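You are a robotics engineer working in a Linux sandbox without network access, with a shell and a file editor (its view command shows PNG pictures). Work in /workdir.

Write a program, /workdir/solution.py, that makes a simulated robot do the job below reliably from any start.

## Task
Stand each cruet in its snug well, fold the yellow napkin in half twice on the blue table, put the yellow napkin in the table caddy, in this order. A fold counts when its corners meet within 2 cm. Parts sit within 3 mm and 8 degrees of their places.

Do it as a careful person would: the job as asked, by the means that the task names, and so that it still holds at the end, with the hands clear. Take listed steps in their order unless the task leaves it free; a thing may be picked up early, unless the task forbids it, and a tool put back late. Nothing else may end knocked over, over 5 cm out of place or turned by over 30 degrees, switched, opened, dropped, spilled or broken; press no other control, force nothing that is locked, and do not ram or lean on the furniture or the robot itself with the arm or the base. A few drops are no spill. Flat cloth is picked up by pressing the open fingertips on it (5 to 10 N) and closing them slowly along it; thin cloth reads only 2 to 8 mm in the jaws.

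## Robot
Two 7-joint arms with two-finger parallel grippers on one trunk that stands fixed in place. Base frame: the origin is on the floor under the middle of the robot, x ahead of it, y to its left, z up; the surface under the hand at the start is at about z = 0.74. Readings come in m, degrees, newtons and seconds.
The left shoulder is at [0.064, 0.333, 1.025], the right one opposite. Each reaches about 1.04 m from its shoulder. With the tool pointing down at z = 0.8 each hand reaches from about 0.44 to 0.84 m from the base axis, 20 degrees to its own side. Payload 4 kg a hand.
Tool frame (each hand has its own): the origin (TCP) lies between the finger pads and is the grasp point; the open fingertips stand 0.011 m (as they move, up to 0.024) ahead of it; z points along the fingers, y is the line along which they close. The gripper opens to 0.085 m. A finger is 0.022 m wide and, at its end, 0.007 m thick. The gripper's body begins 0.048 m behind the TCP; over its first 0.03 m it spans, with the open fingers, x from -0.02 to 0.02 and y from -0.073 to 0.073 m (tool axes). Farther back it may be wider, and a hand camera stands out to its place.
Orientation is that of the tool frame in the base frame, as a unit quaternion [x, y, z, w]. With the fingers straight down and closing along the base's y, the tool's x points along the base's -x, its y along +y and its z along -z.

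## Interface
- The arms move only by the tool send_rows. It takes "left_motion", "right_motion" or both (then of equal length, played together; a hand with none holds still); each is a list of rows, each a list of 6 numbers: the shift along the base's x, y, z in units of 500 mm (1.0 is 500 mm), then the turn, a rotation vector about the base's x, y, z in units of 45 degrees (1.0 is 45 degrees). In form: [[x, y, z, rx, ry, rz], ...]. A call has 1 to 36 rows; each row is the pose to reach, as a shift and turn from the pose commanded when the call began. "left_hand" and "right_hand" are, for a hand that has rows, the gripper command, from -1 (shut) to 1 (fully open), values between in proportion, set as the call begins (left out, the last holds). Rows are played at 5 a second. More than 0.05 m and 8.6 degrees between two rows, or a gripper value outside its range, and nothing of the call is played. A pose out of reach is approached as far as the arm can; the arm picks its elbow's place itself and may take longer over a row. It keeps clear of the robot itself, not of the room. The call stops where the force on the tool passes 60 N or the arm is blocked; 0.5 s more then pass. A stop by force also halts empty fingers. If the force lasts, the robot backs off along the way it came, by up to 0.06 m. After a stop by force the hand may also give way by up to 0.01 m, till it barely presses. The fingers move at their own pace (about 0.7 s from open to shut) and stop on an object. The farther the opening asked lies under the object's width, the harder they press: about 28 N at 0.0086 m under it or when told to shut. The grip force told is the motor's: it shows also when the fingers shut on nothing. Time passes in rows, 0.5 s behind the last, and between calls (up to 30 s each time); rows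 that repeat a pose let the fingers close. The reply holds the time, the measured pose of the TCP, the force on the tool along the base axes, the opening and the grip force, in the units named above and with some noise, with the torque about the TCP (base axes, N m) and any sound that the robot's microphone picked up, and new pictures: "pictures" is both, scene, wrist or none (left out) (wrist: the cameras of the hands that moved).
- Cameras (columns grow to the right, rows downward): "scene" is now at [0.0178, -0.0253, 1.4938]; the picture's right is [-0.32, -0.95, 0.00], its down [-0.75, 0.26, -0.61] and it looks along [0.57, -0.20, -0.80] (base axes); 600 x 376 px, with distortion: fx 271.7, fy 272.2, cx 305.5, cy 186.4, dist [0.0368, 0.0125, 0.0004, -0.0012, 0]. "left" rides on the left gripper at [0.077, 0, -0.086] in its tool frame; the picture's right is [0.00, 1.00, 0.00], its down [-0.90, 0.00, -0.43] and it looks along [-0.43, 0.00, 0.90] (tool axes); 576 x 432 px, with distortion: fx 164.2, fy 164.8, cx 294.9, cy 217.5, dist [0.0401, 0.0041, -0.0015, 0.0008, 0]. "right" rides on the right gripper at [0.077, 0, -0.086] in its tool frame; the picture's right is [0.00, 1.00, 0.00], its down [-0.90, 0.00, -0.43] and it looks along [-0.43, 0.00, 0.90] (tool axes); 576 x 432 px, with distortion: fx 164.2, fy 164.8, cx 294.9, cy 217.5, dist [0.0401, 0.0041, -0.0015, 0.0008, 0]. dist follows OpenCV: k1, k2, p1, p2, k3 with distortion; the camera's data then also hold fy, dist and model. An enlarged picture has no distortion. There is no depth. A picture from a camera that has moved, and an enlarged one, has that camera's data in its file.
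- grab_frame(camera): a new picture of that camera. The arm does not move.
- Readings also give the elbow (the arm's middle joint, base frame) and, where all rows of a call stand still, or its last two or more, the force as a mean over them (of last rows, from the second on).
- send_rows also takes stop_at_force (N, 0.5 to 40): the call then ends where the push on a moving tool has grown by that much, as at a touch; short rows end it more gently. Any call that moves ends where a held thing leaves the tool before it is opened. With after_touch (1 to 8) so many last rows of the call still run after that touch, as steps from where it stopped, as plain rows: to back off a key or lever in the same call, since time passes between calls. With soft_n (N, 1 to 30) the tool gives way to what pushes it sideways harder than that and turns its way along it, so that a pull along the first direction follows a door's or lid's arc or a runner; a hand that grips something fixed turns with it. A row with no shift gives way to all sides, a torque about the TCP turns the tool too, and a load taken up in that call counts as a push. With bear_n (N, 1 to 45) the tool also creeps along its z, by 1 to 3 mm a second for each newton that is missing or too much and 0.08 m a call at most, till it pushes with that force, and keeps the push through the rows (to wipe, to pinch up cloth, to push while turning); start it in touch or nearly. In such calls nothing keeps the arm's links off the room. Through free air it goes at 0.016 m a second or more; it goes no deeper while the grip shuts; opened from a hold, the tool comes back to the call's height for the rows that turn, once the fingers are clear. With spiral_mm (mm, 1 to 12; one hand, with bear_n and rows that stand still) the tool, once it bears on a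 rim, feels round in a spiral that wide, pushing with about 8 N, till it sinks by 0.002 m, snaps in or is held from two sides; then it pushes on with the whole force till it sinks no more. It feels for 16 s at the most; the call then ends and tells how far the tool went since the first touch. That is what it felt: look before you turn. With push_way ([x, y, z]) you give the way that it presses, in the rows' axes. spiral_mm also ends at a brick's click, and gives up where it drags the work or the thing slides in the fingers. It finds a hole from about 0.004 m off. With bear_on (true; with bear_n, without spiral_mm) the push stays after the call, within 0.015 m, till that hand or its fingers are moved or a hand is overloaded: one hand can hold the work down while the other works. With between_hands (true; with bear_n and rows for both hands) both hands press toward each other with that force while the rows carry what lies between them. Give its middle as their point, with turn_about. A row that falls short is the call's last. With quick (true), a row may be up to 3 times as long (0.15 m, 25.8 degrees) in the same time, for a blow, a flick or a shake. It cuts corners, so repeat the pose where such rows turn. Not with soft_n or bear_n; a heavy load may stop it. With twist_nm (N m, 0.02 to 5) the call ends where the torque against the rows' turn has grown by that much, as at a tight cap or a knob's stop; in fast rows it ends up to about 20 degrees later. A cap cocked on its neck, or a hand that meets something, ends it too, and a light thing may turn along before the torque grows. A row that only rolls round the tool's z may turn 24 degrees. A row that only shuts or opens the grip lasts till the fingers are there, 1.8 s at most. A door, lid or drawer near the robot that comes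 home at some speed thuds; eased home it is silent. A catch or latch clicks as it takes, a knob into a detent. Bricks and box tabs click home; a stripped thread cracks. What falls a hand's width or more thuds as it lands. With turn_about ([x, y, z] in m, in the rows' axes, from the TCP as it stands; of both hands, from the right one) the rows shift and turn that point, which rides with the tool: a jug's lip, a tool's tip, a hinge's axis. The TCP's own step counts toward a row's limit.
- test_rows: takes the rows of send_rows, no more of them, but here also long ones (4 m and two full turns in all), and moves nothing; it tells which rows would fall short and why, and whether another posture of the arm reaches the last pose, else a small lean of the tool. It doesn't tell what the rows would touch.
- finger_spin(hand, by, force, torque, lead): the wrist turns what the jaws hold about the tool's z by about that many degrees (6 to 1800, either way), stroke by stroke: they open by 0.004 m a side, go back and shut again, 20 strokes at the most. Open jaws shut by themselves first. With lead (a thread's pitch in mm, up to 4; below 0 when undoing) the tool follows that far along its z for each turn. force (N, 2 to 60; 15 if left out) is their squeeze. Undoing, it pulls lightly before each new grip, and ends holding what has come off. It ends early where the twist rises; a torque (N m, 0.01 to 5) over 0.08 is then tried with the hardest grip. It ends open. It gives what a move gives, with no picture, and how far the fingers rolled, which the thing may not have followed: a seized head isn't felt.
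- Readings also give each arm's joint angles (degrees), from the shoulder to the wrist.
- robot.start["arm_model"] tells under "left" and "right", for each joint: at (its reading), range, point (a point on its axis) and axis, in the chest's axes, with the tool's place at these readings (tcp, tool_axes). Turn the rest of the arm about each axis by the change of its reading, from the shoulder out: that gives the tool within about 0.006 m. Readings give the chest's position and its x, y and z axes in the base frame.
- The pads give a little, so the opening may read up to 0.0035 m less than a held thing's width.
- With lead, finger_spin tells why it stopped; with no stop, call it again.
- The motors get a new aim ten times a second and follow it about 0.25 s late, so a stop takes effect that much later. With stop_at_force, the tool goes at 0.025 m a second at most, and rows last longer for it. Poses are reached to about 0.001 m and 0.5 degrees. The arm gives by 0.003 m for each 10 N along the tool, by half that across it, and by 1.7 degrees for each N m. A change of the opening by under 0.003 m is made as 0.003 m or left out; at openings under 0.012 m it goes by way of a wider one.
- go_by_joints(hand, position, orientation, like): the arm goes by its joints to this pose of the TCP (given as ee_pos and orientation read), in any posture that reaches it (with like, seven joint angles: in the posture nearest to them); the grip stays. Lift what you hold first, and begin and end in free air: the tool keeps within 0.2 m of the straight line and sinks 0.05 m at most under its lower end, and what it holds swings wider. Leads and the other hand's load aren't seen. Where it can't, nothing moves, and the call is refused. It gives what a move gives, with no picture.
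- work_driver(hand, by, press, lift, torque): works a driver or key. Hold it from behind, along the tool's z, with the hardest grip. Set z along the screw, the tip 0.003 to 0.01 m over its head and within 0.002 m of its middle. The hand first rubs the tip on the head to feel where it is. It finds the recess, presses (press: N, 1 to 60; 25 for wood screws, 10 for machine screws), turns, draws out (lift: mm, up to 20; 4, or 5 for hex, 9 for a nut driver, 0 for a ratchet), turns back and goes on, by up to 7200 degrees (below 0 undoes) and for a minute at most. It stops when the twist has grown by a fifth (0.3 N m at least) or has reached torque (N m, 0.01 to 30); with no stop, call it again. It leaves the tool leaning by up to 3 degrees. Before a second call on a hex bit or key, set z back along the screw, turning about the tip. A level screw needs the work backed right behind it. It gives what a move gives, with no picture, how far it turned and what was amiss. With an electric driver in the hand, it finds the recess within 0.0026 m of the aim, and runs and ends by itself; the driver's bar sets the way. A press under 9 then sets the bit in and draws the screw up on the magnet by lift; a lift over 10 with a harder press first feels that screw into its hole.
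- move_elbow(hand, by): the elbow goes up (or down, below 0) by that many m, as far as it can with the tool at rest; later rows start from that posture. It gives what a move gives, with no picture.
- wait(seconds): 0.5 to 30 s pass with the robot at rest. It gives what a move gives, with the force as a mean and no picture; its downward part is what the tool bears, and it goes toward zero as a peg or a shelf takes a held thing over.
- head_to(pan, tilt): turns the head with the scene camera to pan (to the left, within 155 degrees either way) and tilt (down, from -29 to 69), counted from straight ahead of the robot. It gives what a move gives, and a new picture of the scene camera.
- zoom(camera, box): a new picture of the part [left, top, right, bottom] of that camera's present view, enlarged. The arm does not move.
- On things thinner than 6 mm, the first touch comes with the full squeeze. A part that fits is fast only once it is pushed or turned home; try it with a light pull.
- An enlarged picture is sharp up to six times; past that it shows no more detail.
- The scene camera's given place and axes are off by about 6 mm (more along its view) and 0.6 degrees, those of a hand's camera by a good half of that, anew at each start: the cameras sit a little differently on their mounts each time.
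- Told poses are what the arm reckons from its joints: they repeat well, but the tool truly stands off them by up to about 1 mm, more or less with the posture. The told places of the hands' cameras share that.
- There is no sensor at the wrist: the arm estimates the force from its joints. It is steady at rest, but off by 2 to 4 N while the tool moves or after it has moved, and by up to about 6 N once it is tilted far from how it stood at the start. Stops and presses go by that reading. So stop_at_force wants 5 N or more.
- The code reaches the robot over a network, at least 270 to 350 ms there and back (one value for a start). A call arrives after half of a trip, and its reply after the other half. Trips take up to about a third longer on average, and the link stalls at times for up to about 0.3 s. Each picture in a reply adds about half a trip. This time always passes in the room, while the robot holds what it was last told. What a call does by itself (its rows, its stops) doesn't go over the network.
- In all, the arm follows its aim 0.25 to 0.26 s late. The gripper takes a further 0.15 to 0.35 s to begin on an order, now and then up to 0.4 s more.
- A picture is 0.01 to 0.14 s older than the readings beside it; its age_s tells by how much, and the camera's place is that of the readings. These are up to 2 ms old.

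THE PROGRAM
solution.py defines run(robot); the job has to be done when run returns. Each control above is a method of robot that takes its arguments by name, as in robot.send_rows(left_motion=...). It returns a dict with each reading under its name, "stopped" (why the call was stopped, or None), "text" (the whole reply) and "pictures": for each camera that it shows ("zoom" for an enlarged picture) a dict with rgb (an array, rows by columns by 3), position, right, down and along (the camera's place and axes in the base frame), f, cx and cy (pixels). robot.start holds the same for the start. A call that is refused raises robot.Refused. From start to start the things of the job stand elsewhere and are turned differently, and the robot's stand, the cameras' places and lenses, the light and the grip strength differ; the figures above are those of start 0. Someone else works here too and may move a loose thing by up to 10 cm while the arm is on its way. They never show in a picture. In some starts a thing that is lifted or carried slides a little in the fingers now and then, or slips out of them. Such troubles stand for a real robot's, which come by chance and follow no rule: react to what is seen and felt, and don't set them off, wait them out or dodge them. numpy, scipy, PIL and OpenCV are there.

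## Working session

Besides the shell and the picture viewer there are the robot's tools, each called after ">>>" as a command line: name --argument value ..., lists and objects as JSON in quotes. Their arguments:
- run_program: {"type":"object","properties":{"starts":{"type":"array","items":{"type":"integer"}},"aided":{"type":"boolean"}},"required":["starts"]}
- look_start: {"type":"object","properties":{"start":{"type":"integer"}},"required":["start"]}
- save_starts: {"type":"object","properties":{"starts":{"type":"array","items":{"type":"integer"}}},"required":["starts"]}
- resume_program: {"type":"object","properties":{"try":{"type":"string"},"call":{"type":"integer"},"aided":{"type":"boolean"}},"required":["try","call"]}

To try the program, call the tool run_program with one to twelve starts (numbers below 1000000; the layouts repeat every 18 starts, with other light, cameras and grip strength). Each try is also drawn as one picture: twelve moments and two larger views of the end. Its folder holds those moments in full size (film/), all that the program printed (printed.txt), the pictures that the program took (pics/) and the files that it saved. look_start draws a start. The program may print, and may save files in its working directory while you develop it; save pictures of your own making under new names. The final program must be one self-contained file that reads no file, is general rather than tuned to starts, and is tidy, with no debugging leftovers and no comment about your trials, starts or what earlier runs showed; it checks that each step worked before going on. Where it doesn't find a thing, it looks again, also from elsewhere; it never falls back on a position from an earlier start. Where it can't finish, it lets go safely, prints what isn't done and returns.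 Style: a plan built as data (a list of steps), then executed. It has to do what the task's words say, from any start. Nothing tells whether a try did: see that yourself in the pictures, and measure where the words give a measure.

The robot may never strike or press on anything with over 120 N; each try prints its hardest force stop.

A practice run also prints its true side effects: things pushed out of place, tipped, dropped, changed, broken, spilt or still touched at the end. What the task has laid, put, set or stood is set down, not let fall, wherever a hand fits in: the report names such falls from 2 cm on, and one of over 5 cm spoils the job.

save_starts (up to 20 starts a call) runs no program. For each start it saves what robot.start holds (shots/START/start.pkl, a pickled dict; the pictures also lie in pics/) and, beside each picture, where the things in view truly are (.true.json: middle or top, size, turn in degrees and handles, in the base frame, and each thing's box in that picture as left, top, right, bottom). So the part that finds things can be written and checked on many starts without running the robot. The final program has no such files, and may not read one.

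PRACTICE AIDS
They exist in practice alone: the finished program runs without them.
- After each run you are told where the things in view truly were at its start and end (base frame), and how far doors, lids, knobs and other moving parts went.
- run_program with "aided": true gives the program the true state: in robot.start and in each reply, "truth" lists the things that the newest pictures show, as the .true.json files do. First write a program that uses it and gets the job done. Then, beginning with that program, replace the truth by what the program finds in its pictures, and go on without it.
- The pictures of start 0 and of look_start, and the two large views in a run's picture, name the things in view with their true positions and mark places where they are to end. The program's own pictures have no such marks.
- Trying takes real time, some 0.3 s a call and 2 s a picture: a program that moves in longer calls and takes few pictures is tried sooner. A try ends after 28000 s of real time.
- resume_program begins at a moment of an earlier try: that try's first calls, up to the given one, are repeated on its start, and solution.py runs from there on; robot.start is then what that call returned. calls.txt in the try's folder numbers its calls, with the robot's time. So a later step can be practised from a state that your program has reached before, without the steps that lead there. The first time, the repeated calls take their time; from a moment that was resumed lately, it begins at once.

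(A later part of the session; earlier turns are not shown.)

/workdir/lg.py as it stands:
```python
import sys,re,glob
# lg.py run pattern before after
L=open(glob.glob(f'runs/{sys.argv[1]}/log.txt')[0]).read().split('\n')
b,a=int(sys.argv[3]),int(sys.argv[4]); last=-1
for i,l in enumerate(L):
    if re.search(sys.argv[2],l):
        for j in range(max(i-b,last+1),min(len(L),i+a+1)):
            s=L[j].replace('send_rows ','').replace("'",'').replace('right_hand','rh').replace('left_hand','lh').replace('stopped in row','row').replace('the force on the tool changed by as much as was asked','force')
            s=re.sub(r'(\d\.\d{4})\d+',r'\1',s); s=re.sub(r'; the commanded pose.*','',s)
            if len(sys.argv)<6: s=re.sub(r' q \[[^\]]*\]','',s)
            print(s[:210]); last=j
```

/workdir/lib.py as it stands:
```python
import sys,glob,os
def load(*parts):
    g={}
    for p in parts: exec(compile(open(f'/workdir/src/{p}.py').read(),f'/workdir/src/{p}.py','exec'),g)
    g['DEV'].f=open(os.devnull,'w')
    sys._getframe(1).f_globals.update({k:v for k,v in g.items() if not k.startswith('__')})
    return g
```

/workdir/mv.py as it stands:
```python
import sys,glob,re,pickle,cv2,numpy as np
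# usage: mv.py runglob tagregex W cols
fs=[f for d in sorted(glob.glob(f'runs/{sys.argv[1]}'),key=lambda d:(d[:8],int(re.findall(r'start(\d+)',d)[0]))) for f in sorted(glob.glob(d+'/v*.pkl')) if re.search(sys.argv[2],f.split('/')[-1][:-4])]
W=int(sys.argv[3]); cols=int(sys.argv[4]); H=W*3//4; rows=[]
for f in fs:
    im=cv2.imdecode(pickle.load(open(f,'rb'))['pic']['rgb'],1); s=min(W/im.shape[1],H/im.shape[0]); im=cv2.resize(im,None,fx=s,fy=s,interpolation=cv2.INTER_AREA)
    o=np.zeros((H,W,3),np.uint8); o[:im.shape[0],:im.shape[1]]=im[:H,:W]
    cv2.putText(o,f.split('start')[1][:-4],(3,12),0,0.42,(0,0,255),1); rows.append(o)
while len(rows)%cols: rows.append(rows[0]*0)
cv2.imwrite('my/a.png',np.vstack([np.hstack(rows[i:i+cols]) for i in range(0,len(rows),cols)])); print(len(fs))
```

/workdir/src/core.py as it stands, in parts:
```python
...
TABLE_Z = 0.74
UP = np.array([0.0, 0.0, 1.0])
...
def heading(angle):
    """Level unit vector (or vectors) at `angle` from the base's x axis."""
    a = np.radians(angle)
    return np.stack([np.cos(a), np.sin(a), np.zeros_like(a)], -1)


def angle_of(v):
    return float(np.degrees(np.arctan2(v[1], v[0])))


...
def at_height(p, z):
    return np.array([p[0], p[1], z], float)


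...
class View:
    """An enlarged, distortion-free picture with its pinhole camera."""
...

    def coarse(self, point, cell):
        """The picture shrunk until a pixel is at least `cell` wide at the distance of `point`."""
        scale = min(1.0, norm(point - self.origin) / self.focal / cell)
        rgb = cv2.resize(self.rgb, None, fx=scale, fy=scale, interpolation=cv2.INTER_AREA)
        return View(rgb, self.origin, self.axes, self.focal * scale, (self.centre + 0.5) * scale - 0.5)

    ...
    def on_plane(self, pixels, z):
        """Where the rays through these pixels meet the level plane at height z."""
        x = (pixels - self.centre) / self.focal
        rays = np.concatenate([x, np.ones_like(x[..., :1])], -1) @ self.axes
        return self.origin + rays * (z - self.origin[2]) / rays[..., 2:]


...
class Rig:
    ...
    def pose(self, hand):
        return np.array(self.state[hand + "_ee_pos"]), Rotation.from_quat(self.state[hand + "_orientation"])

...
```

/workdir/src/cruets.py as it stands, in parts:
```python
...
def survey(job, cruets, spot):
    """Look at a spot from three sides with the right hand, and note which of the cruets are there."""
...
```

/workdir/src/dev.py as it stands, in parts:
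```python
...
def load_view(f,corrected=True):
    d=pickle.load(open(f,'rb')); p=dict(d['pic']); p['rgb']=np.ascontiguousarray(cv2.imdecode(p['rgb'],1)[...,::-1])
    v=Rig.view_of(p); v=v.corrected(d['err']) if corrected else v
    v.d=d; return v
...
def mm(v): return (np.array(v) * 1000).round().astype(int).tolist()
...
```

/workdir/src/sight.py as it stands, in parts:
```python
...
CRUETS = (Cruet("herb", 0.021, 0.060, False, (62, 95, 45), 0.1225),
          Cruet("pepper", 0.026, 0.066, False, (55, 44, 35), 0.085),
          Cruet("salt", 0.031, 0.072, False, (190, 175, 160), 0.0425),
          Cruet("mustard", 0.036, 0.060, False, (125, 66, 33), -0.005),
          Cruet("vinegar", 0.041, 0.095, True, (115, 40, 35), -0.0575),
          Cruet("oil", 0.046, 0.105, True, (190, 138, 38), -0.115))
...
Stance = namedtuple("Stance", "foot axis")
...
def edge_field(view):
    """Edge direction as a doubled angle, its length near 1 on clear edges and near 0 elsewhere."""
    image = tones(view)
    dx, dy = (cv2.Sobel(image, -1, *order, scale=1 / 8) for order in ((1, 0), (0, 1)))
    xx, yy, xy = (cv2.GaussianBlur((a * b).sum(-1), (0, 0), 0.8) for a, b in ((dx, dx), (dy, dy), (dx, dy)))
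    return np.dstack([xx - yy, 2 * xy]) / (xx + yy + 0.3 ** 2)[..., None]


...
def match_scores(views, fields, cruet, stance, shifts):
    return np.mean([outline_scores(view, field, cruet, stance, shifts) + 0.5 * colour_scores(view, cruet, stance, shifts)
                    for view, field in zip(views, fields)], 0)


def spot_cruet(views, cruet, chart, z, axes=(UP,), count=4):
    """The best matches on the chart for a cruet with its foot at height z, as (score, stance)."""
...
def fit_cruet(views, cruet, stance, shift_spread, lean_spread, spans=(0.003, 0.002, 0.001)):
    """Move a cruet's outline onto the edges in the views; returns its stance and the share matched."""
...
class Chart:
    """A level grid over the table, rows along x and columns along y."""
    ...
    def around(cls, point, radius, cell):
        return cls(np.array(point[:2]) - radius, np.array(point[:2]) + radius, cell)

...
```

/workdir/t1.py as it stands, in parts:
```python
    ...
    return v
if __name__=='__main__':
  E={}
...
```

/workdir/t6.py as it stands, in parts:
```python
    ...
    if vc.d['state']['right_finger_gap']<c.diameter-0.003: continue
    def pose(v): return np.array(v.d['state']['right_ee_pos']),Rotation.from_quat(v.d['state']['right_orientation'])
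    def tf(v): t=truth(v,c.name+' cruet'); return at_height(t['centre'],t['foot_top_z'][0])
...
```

```bash
cd /workdir; python lg.py 014_start29 "LOWERED salt" 16 14 | head -50; echo; python lg.py 029_start8 "LOWERED salt" 6 8 | head -30;  echo; python lg.py 029_start2 "LOWERED (salt|mustard)" 4 4 | head -30
```

```text
66 zoom right salt_hover
sight salt 1.16 0.92 [-0.6385  0.2851  0.0097] err [ 1.1 -0.6  0.5]
67 t 170.1 {rh: 0.0588} right [0.5745, -0.7596, 0.8486] F [-0.3, -0.4, -1.9] gap 0.0449 
68 zoom right salt_near
refit salt 0.97 [-0.3718 -0.056   0.    ] err [ 0.8 -0.6  0.5]
69 t 174.0 {stop_at_force: 9} right [0.5746, -0.7592, 0.7941] F [-1.4, -1.2, -1.1] gap 0.0449 
70 zoom right salt_open
refit salt 0.92 [ 0.2994 -0.0538 -0.0669] err [ 1.1 -0.7  0.4]
71 t 176.1 {rh: -1.0} right [0.5747, -0.7594, 0.7946] F [-1.4, -1.3, -1.1] gap 0.0304 
72 zoom right salt_held
refit salt 0.71 [ 0.2153  0.0571 -0.0671] err [ 1.  -0.6  0.4]
73 t 181.8 {} right [0.4626, -0.1778, 0.8798] F [0.5, -1.3, -1.2] gap 0.0304 
74 zoom right salt_well
track False [-0.0026  0.0009  1.402 ] 0.9166
75 t 185.2 {} right [0.5846, -0.1595, 0.8418] F [1.4, -1.7, 1.4] gap 0.0304 
76 t 188.2 {stop_at_force: 9} right [0.5859, -0.1609, 0.7932] F [3.6, -2.0, 5.3] gap 0.0304 
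LOWERED salt -0.002
SEAT salt [ 2.1714 -0.9581 -1.9912]
77 t 190.5 {rh: -0.1294} right [0.5863, -0.1613, 0.7929] F [0.5, 0.2, -0.6] gap 0.0376 
78 t 191.9 {} right [0.5831, -0.1599, 0.8662] F [-0.5, -0.6, -1.4] gap 0.0376 
79 t 194.3 {rh: 1.0} right [0.4516, -0.1808, 0.8997] F [2.0, 1.8, -1.2] gap 0.0852 
80 zoom right salt_stood
sight salt 0.7 0.44 [-3.7496 -6.0038  0.0162] err [11.4 -2.3 -6. ]
FAIL the salt cruet is not seen in its well
81 t 196.3 {} right [0.4517, -0.1807, 0.9301] F [0.6, 0.1, -2.4] gap 0.0852 
82 go_by_joints t 199.6 {hand: right} right [0.404, -0.0879, 0.9757] F [-0.6, -0.5, -2.8] gap 0.0852 
83 zoom right survey
84 go_by_joints t 205.8 {hand: right} right [0.4485, -0.2067, 1.015] F [0.2, 0.5, -1.3] gap 0.0852 
85 zoom right survey
86 go_by_joints t 212.2 {hand: right} right [0.483, -0.3276, 0.9753] F [2.0, 0.8, 0.4] gap 0.0852 
87 zoom right survey

refit salt 0.85 [-1.1713  0.005  -0.0127] err [-1.4 -0.2  0.4]
59 t 157.9 {} right [0.6839, -0.0299, 0.8599] F [0.1, 0.1, 0.5] gap 0.0304 
60 zoom right salt_well
track False [-0.0013 -0.0006  0.2258] 1.0
61 t 160.9 {} right [0.7772, 0.0176, 0.8402] F [-0.3, -0.6, -0.8] gap 0.0304 
62 t 162.7 {stop_at_force: 9} right [0.7776, 0.0167, 0.8352] F [0.9, -0.9, 0.0] gap 0.0304 STOP row 3 (right hand): force
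LOWERED salt 0.0398
63 t 172.4 {spiral_mm: 5, bear_n: 10, push_way: [0, 0, -1]} right [0.7765, 0.0124, 0.8162] F [0.3, 0.6, 0.7] gap 0.0304 STOP row 3 (right hand): it sank and bears again, or is held from two sides
      the right tool went since the first touch: [-0.0012, -0.0042, -0.0191]
SEAT salt [-1.6491 -3.5701 20.8071]
64 t 174.0 {rh: -0.1294} right [0.7765, 0.0124, 0.8161] F [0.7, -0.4, 0.4] gap 0.0376 
65 t 175.2 {} right [0.7766, 0.0124, 0.8693] F [1.3, -1.2, 1.0] gap 0.0376 
66 t 177.2 {rh: 1.0} right [0.6535, -0.0477, 0.8992] F [0.5, -2.0, 0.8] gap 0.0851 
67 zoom right salt_stood
sight salt 0.99 0.85 [2.7955 2.8754 0.046 ] err [-0.  -0.4  0. ]

77 zoom right salt_well
track False [-0.001   0.0002 -0.2005] 0.9166
78 t 209.0 {} right [0.7321, -0.0823, 0.8396] F [1.7, 0.3, -0.9] gap 0.0308 
79 t 211.3 {stop_at_force: 9} right [0.733, -0.0826, 0.8148] F [0.9, 1.0, 1.3] gap 0.0308 STOP row 5 (right hand): force
LOWERED salt 0.0197
80 t 217.3 {spiral_mm: 5, bear_n: 10, push_way: [0, 0, -1]} right [0.7295, -0.085, 0.795] F [1.0, -0.4, 1.0] gap 0.0308 STOP row 3 (right hand): it sank and bears again, or is held from two sides
      the right tool went since the first touch: [-0.0032, -0.0028, -0.0199]
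SEAT salt [-2.6643 -2.5101 -0.0509]
81 t 218.8 {rh: -0.1294} right [0.7294, -0.0849, 0.7949] F [1.1, -0.4, 0.6] gap 0.0376 
96 zoom right mustard_well
track False [-0.0018  0.0026 -1.3927] 1.0
97 t 247.9 {} right [0.7299, -0.0346, 0.8396] F [0.3, -0.7, 0.6] gap 0.0356 
98 t 250.4 {stop_at_force: 9} right [0.7295, -0.035, 0.8133] F [-0.8, -0.7, 0.8] gap 0.0356 STOP row 5 (right hand): force
LOWERED mustard 0.0186
99 t 255.9 {spiral_mm: 5, bear_n: 10, push_way: [0, 0, -1]} right [0.7282, -0.0364, 0.7949] F [-0.6, 0.7, 1.8] gap 0.0356 STOP row 3 (right hand): it sank and bears again, or is held from two sides
      the right tool went since the first touch: [-0.0015, -0.0014, -0.0187]
SEAT mustard [-2.0318 -1.4364  0.173 ]
100 t 257.3 {rh: -0.0117} right [0.7282, -0.0364, 0.7949] F [-0.3, 0.9, 0.9] gap 0.0428 
```

```bash
cd /workdir; python mv.py 014_start29 "salt" 400 4
```

```text
7
```

View /workdir/my/a.png

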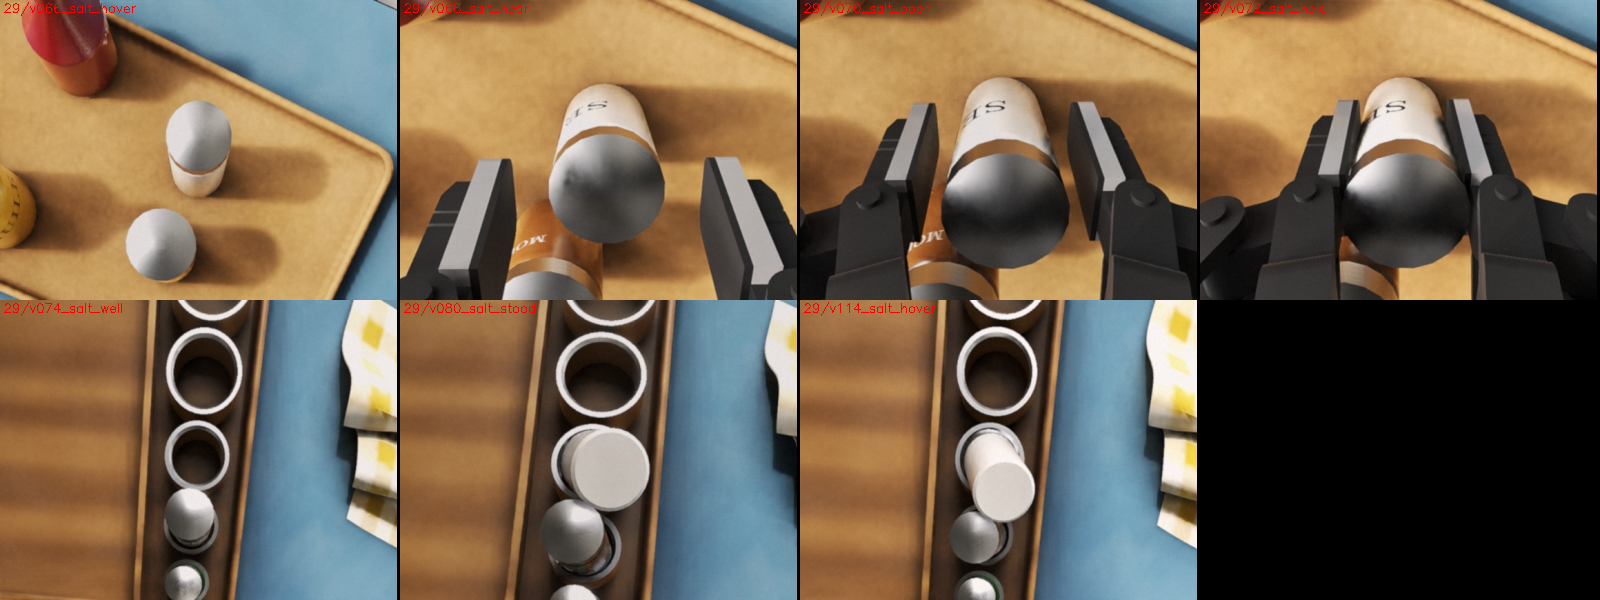

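```bash
cd /workdir; python lg.py 029_start7 "slipped" 7 1 | head -14; echo; python lg.py 014_start31 "slipped" 7 1 | head -14; python - <<'E'
from lib import *
load('core','dev','sight')
import pickle
st=pickle.load(open('shots/0/start.pkl','rb')); print(st['arm_model']['right']['range'])
for r,name in (('029_start7','vinegar'),('014_start31','oil')):
    fs=sorted(glob.glob(f'runs/{r}/v*survey.pkl'))
    for f in fs[3:6]:
        v=load_view(f); print(f,[t for t in v.d['truth'] if t['name'].startswith(name)])
E
python mv.py "029_start7" "(v1[0-3].*survey|vinegar)" 400 4; cp my/a.png my/b.png;  python mv.py "014_start31" "(v1[0-9].*survey|oil)" 400 4; python -c "
import cv2,numpy as np
a=cv2.imread('my/a.png');b=cv2.imread('my/b.png');cv2.imwrite('my/a.png',np.vstack([b[:600],a[:600]]))"
```

```text
94 zoom right vinegar_open
refit vinegar 0.77 [-0.2284 -0.6242  0.0888] err [-0.7  1.9 -0. ]
95 t 239.9 {rh: -1.0} right [0.732, -0.6626, 0.7944] F [-0.7, -2.5, 4.0] gap 0.0407 
96 zoom right vinegar_held
refit vinegar 0.81 [0.5595 0.8188 0.059 ] err [-0.9  2.3 -0.1]
97 t 242.4 {} right [0.7135, -0.5842, 0.8588] F [-0.8, -1.7, 2.1] gap 0.0 STOP row 5 (right hand): the held thing left the tool
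98 wait t 244.3 {seconds: 1.0} 
R FAIL stand cruet 4 of 6 in its well the vinegar cruet slipped out of the fingers
99 t 245.5 {} left [0.3199, 0.4198, 1.0999] F [0.1, -2.3, 0.2] gap 0.0851 right [0.7126, -0.5849, 0.9297] F [0.6, -2.4, 0.6] gap 0.0 

150 zoom right oil_open
refit oil 0.92 [-0.0135 -0.4002 -0.0004] err [ 0.8  0.7 -0.2]
151 t 357.4 {rh: -1.0} right [0.7113, -0.5579, 0.7942] F [-0.7, -3.6, 4.8] gap 0.0451 
152 zoom right oil_held
refit oil 0.94 [ 0.8931  1.2378 -0.0024] err [ 0.7  1.4 -0.2]
153 t 360.0 {} right [0.7311, -0.4668, 0.8694] F [-2.0, -3.1, 1.1] gap 0.0187 STOP row 6 (right hand): the held thing left the tool
154 wait t 361.9 {seconds: 1.0} 
FAIL the oil cruet slipped out of the fingers
155 t 363.2 {} right [0.7309, -0.4669, 0.9299] F [-2.2, -3.8, 1.2] gap 0.0 
[[-175.0, 175.0], [-126.0, 126.0], [-175.0, 175.0], [2.0, 145.0], [-175.0, 175.0], [-117.0, 117.0], [-175.0, 175.0]]
runs/029_start7/v101_survey.pkl [{'name': 'vinegar cruet', 'centre': [0.732, -0.592, 0.766], 'size': [0.041, 0.041, 0.095], 'yaw': 177.0, 'tilt': 90, 'foot_top_z': [0.743, 0.79]}]
runs/029_start7/v103_survey.pkl [{'name': 'vinegar cruet', 'centre': [0.732, -0.592, 0.766], 'size': [0.041, 0.041, 0.095], 'yaw': 177.0, 'tilt': 90, 'foot_top_z': [0.743, 0.79]}]
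runs/029_start7/v105_survey.pkl [{'name': 'vinegar cruet', 'centre': [0.732, -0.592, 0.766], 'size': [0.041, 0.041, 0.095], 'yaw': 177.0, 'tilt': 90, 'foot_top_z': [0.743, 0.79]}]
runs/014_start31/v157_survey.pkl [{'name': 'oil cruet', 'centre': [0.744, -0.466, 0.763], 'size': [0.046, 0.046, 0.105], 'yaw': 166.0, 'tilt': 91, 'foot_top_z': [0.731, 0.795]}]
runs/014_start31/v159_survey.pkl [{'name': 'oil cruet', 'centre': [0.744, -0.466, 0.763], 'size': [0.046, 0.046, 0.105], 'yaw': 166.0, 'tilt': 91, 'foot_top_z': [0.731, 0.795]}]
runs/014_start31/v161_survey.pkl [{'name': 'oil cruet', 'centre': [0.744, -0.466, 0.763], 'size': [0.046, 0.046, 0.105], 'yaw': 166.0, 'tilt': 91, 'foot_top_z': [0.731, 0.795]}]
25
22
```

View /workdir/my/a.png

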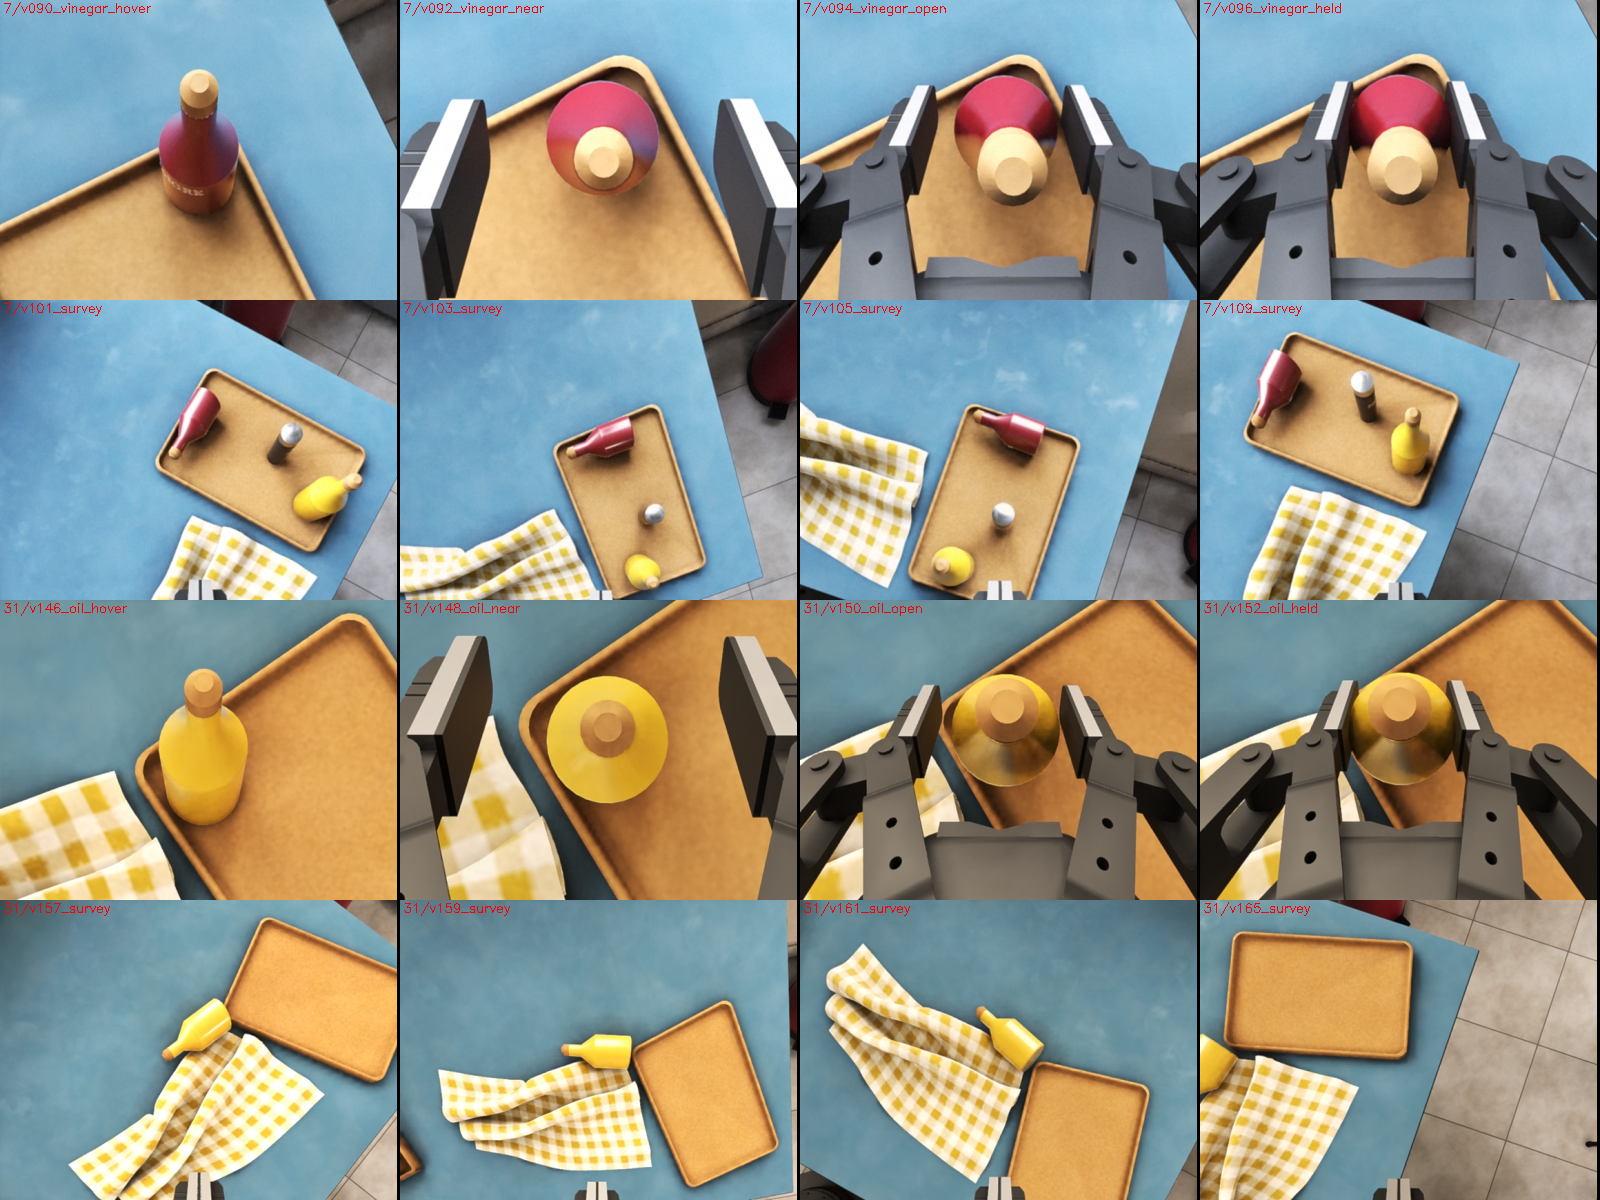

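```bash
cd /workdir; python - <<'E'
s=open('src/core.py').read()
s=s.replace('''    def coarse(self, point, cell):''','''    def within(self, pose):
        """The same picture with its camera given in the frame of a pose."""
        back = pose[1].inv()
        return View(self.rgb, back.apply(self.origin - pose[0]), back.apply(self.axes), self.focal, self.centre)

    def coarse(self, point, cell):''')
open('src/core.py','w').write(s)
E
cat > t_grip.py <<'E'
from lib import *
import time
load('core','dev','sight')
def pitched(a): return np.array([np.sin(np.radians(a)),0,-np.cos(np.radians(a))])
def pitch_of(ax): return np.degrees(np.arctan2(ax[0],-ax[2]))
def spot_held(view,cruet,count=4):
    view=view.coarse(np.zeros(3),0.0007); field=edge_field(view); out=[]
    grid=np.stack(np.meshgrid(np.arange(-0.01,0.01,0.0015),np.arange(-0.018,0.019,0.0015)),-1).reshape(-1,2)
    for pitch,along in product(range(-180,180,6),np.arange(0.015,cruet.height+0.015,0.02)):
        axis=pitched(pitch); shifts=grid@[axis,pitched(pitch+90)]; st=Stance(-along*axis,axis)
        sc=match_scores([view],[field],cruet,st,shifts); out.append((sc.max(),Stance(st.foot+shifts[sc.argmax()],axis)))
    return sorted(out,key=lambda m:-m[0])[:count]
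for f in sorted(glob.glob(f'runs/{sys.argv[1]}/v*_held.pkl'))[:int(sys.argv[2])]:
    v=load_view(f); c=[c for c in CRUETS if c.name in f][0]; S=v.d['state']; pose=(np.array(S['right_ee_pos']),Rotation.from_quat(S['right_orientation']))
    T=[t for t in v.d['truth'] if t['name'].startswith(c.name)][0]
    ref,sh0=fit_cruet([v],c,Stance(at_height(T['centre'],T['foot_top_z'][0]),UP),(0.003,0.003,0.0001),0.02,(0.004,0.003,0.002,0.001))
    ref=Stance(pose[1].inv().apply(ref.foot-pose[0]),pose[1].inv().apply(UP)); w=v.within(pose)
    def rep(st): return f"{(pose[1].apply(st.foot-ref.foot)*1000).round(1)} {pitch_of(st.axis)-pitch_of(ref.axis):.1f}"
    a,sh=fit_cruet([w],c,ref,(0.004,0.001,0.004),3,(0.003,0.002,0.001))
    t=time.time(); ms=spot_held(w,c); fits=[fit_cruet([w],c,st,(0.004,0.001,0.004),3,(0.003,0.002,0.001)) for _,st in ms]; b=max(fits,key=lambda x:x[1])
    print(f[5:-9],f"tilt {pitch_of(ref.axis):.0f} {sh0:.2f} | prior {sh:.2f}",rep(a),f"| search {ms[0][0]:.2f} {rep(ms[0][1])} fit {b[1]:.2f}",rep(b[0]),round(time.time()-t,1))
E
timeout 500 python t_grip.py "029*" 36 2>&1 | head -40
```

```text
029_start1/v040_herb tilt 46 0.84 | prior 0.81 [0.1 0.1 1.4] -0.1 | search 0.88 [ 0.2  0.1 57.4] -190.0 fit 0.94 [ 7.3 -3.9  2.3] -8.8 0.5
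029_start1/v058_pepper tilt 46 0.90 | prior 0.85 [-0.1  0.1  0.7] 0.2 | search 1.04 [ 9.  -5.1  0.5] -9.8 fit 0.95 [-0.3  0.1 62.2] -190.0 0.7
029_start1/v076_salt tilt 38 0.94 | prior 0.96 [ 0.6 -0.4  0.9] -0.5 | search 1.20 [-3.3  3.6 -1.5] 3.9 fit 0.96 [-2.7  2.8  0.7] 3.5 0.6
029_start1/v094_mustard tilt 22 0.94 | prior 0.92 [ 0.4 -0.1  0.4] -0.4 | search 1.02 [-7.8  3.7 -1.6] 8.0 fit 0.88 [-12.5   5.3  -2.5] 13.0 0.5
029_start1/v112_vinegar tilt 30 0.82 | prior 0.79 [-1.   0.1 -1.2] 1.4 | search 0.79 [ 0.   0.2 19.8] -0.2 fit 0.82 [-1.2  0.2 -1.5] 1.6 1.0
029_start1/v131_oil tilt 30 0.90 | prior 0.90 [0.3 0.2 0. ] -0.4 | search 0.84 [ 0.5 -0.1 67.1] -167.9 fit 0.88 [0.3 0.2 0. ] -0.4 1.1
029_start10/v038_herb tilt 14 0.93 | prior 0.91 [ 0.5 -0.3  0.2] -0.6 | search 1.05 [-9.9  6.1 -2.9] 10.0 fit 0.90 [-7.3  6.1 -2.7] 8.1 0.5
029_start10/v056_pepper tilt 14 0.68 | prior 0.71 [ 1.  -0.6  4.1] 1.0 | search 1.08 [-12.4   6.5  10.8] 16.4 fit 0.76 [-12.4   5.4  -1.9] 11.3 0.6
029_start10/v074_salt tilt 22 0.91 | prior 0.90 [ 0.1 -0.1  0.5] -0.0 | search 1.35 [-0.1  0.7  2.6] 2.0 fit 0.92 [-0.1  0.2 67. ] -180.2 0.6
029_start10/v092_mustard tilt 22 0.92 | prior 0.90 [ 0.  -0.2  0.4] -0.0 | search 1.16 [-1.3  0.4  1.8] 1.9 fit 0.97 [-9.8  3.8 -1.7] 10.5 0.5
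029_start10/v110_vinegar tilt 30 0.86 | prior 0.93 [ 0.2  0.1 -0.8] -0.3 | search 0.94 [ 0.4 -0.7  2.2] -0.5 fit 0.94 [ 0.2  0.  -0.8] -0.3 0.9
029_start10/v128_oil tilt 30 0.86 | prior 0.88 [ 0.2  0.1 -0.2] -0.2 | search 0.98 [ -3.3   0.7 170.2] -180.3 fit 1.00 [  6.5  -2.4 174.8] -174.7 1.2
029_start12/v038_herb tilt 14 0.68 | prior 0.68 [ 2.2 -0.2  8.5] 1.0 | search 0.82 [-25.8  16.6 -10.5] 21.9 fit 0.88 [-21.8  13.5  -4.8] 20.7 0.5
029_start12/v056_pepper tilt 14 0.56 | prior 0.63 [ 1.  -3.7  5.8] -0.9 | search 0.82 [-15.9  10.9  -2.8] 15.9 fit 0.85 [-25.7  16.9 -18.8] 28.2 0.7
029_start12/v074_salt tilt 14 0.73 | prior 0.79 [0.5 0.3 0.1] -0.4 | search 1.16 [ 4.6 -4.1 54.4] -170.0 fit 0.78 [ 3.4 -3.2 52.9] -168.9 0.7
029_start12/v093_mustard tilt 30 0.94 | prior 0.97 [-1.9  0.8 -0.8] 2.2 | search 0.89 [-1.6 -2.5 -2. ] -0.0 fit 0.97 [-2.1  0.1 -0.7] 2.0 0.5
029_start12/v112_vinegar tilt 30 0.82 | prior 0.90 [ 0.2  0.1 -1.9] -0.7 | search 0.86 [-38.8 -11.4 -50. ] 12.1 fit 0.81 [-39.3 -12.6 -57.9] 10.7 1.0
029_start12/v130_oil tilt 30 0.79 | prior 0.92 [ 0.5  0.  -1.3] -0.6 | search 0.85 [-0.7 -2.3 16.3] -0.4 fit 0.73 [ 0.4  0.4 15.9] -0.5 1.2
029_start13/v038_herb tilt 14 0.93 | prior 0.91 [ 0.   0.  -0.7] -0.5 | search 0.95 [-10.9   5.8  -4.7] 10.0 fit 0.91 [-9.6  2.8 -3.7] 7.9 0.5
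029_start13/v056_pepper tilt 14 0.78 | prior 0.82 [ 0.1  0.  -0.3] -0.2 | search 1.03 [-16.2  12.9 -21.3] 10.3 fit 0.79 [-11.    5.8  -2.8] 9.9 0.7
029_start13/v074_salt tilt 14 0.85 | prior 0.86 [ 0.1 -0.1 -0.1] -0.2 | search 1.19 [ -5.1   4.  -14.6] 15.9 fit 0.89 [ -2.8   1.7 -12.5] 13.6 0.7
029_start13/v092_mustard tilt 14 0.79 | prior 0.83 [-0.   0.1 -0.4] -0.2 | search 0.99 [-15.2   8.3  -4.1] 16.0 fit 0.87 [ 0.   0.2 -0.4] -0.2 0.6
029_start13/v110_vinegar tilt 30 0.79 | prior 0.85 [ 0.2 -0.  -1.6] -0.5 | search 0.93 [-0.9  0.9 -2.1] 0.0 fit 0.87 [ 0.2 -0.  -1.7] -0.5 0.9
Traceback (most recent call last):
  File "/workdir/t_grip.py", line 20, in <module>
    t=time.time(); ms=spot_held(w,c); fits=[fit_cruet([w],c,st,(0.004,0.001,0.004),3,(0.003,0.002,0.001)) for _,st in ms]; b=max(fits,key=lambda x:x[1])
                      ~~~~~~~~~^^^^^
  File "/workdir/t_grip.py", line 11, in spot_held
    sc=match_scores([view],[field],cruet,st,shifts); out.append((sc.max(),Stance(st.foot+shifts[sc.argmax()],axis)))
  File "/workdir/src/sight.py", line 126, in match_scores
    return np.mean([outline_scores(view, field, cruet, stance, shifts) + 0.5 * colour_scores(view, cruet, stance, shifts)
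                    ~~~~~~~~~~~~~~^^^^^^^^^^^^^^^^^^^^^^^^^^^^^^^^^^^^
  File "/workdir/src/sight.py", line 94, in outline_scores
    points, normals = outline(cruet, stance, view.origin, 0.005)
                      ~~~~~~~^^^^^^^^^^^^^^^^^^^^^^^^^^^^^^^^^^^
  File "/workdir/src/sight.py", line 79, in outline
    r, h, angle, out, up = np.array(marks).T[..., None]
    ^^^^^^^^^^^^^^^^^^^^
ValueError: not enough values to unpack (expected 5, got 0)
```

```bash
cd /workdir; cat > t_lie.py <<'E'
from lib import *
import time
load('core','dev','sight')
def test(fs,c,T=None):
    views=[load_view(f) for f in fs]
    T=T or [t for v in views for t in v.d['truth'] if t['name'].startswith(c.name)][0]
    mid=views[1].on_plane(np.array(views[1].rgb.shape[1::-1])/2,0.77)
    t=time.time()
    ms=spot_cruet(views[1:2],c,Chart.around(mid,0.23,0.003),TABLE_Z+0.004+c.diameter/2,heading(np.arange(0,360,12)),count=6); t1=time.time()-t
    for sc,st in ms:
        f,sh=fit_cruet(views,c,st,(0.005,0.005,0.005),8,(0.006,0.004,0.003,0.002,0.001))
        cv=[v.coarse(f.foot,0.0009) for v in views]; s2=match_scores(cv,[edge_field(v) for v in cv],c,f,np.zeros((1,3)))[0]
        print('  ',c.name,round(sc,2),'->',round(s2,2),round(sh,2),mm(f.foot+f.axis*c.height/2-T['centre']),round(angle_of(f.axis)),round(np.degrees(np.arcsin(f.axis[2])),1))
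    print(round(t1,1),round(time.time()-t,1),T)
if __name__=='__main__':
    test(sorted(glob.glob('runs/029_start7/v*survey.pkl'))[3:6],CRUETS[4])
    test(sorted(glob.glob('runs/014_start31/v*survey.pkl'))[3:6],CRUETS[5])
E
timeout 500 python t_lie.py 2>&1 | head -40
```

```text
   vinegar 1.04 -> 1.09 0.88 [1, 2, 0] 87 1.7
   vinegar 0.92 -> 0.87 0.73 [-10, 4, 1] 72 -0.1
   vinegar 0.85 -> 0.86 0.71 [-4, 3, 3] 95 4.3
   vinegar 0.77 -> 0.73 0.79 [-16, 5, 3] 86 -7.3
   vinegar 0.71 -> 0.6 0.7 [-9, -36, 0] -74 5.8
   vinegar 0.66 -> 0.82 0.68 [-7, 0, -3] 101 1.6
3.3 4.3 {'name': 'vinegar cruet', 'centre': [0.732, -0.592, 0.766], 'size': [0.041, 0.041, 0.095], 'yaw': 177.0, 'tilt': 90, 'foot_top_z': [0.743, 0.79]}
   oil 1.06 -> 1.22 0.97 [1, 1, -1] 76 0.0
   oil 0.86 -> 1.22 0.97 [1, 1, -1] 76 0.1
   oil 0.72 -> 0.77 0.71 [-8, 4, -4] 63 3.4
   oil 0.69 -> 0.58 0.45 [-17, -110, 13] -68 -2.0
   oil 0.68 -> 0.58 0.42 [-23, -210, -12] -165 18.1
   oil 0.68 -> 0.33 0.28 [-221, -168, -2] -86 2.5
3.5 4.5 {'name': 'oil cruet', 'centre': [0.744, -0.466, 0.763], 'size': [0.046, 0.046, 0.105], 'yaw': 166.0, 'tilt': 91, 'foot_top_z': [0.731, 0.795]}
```

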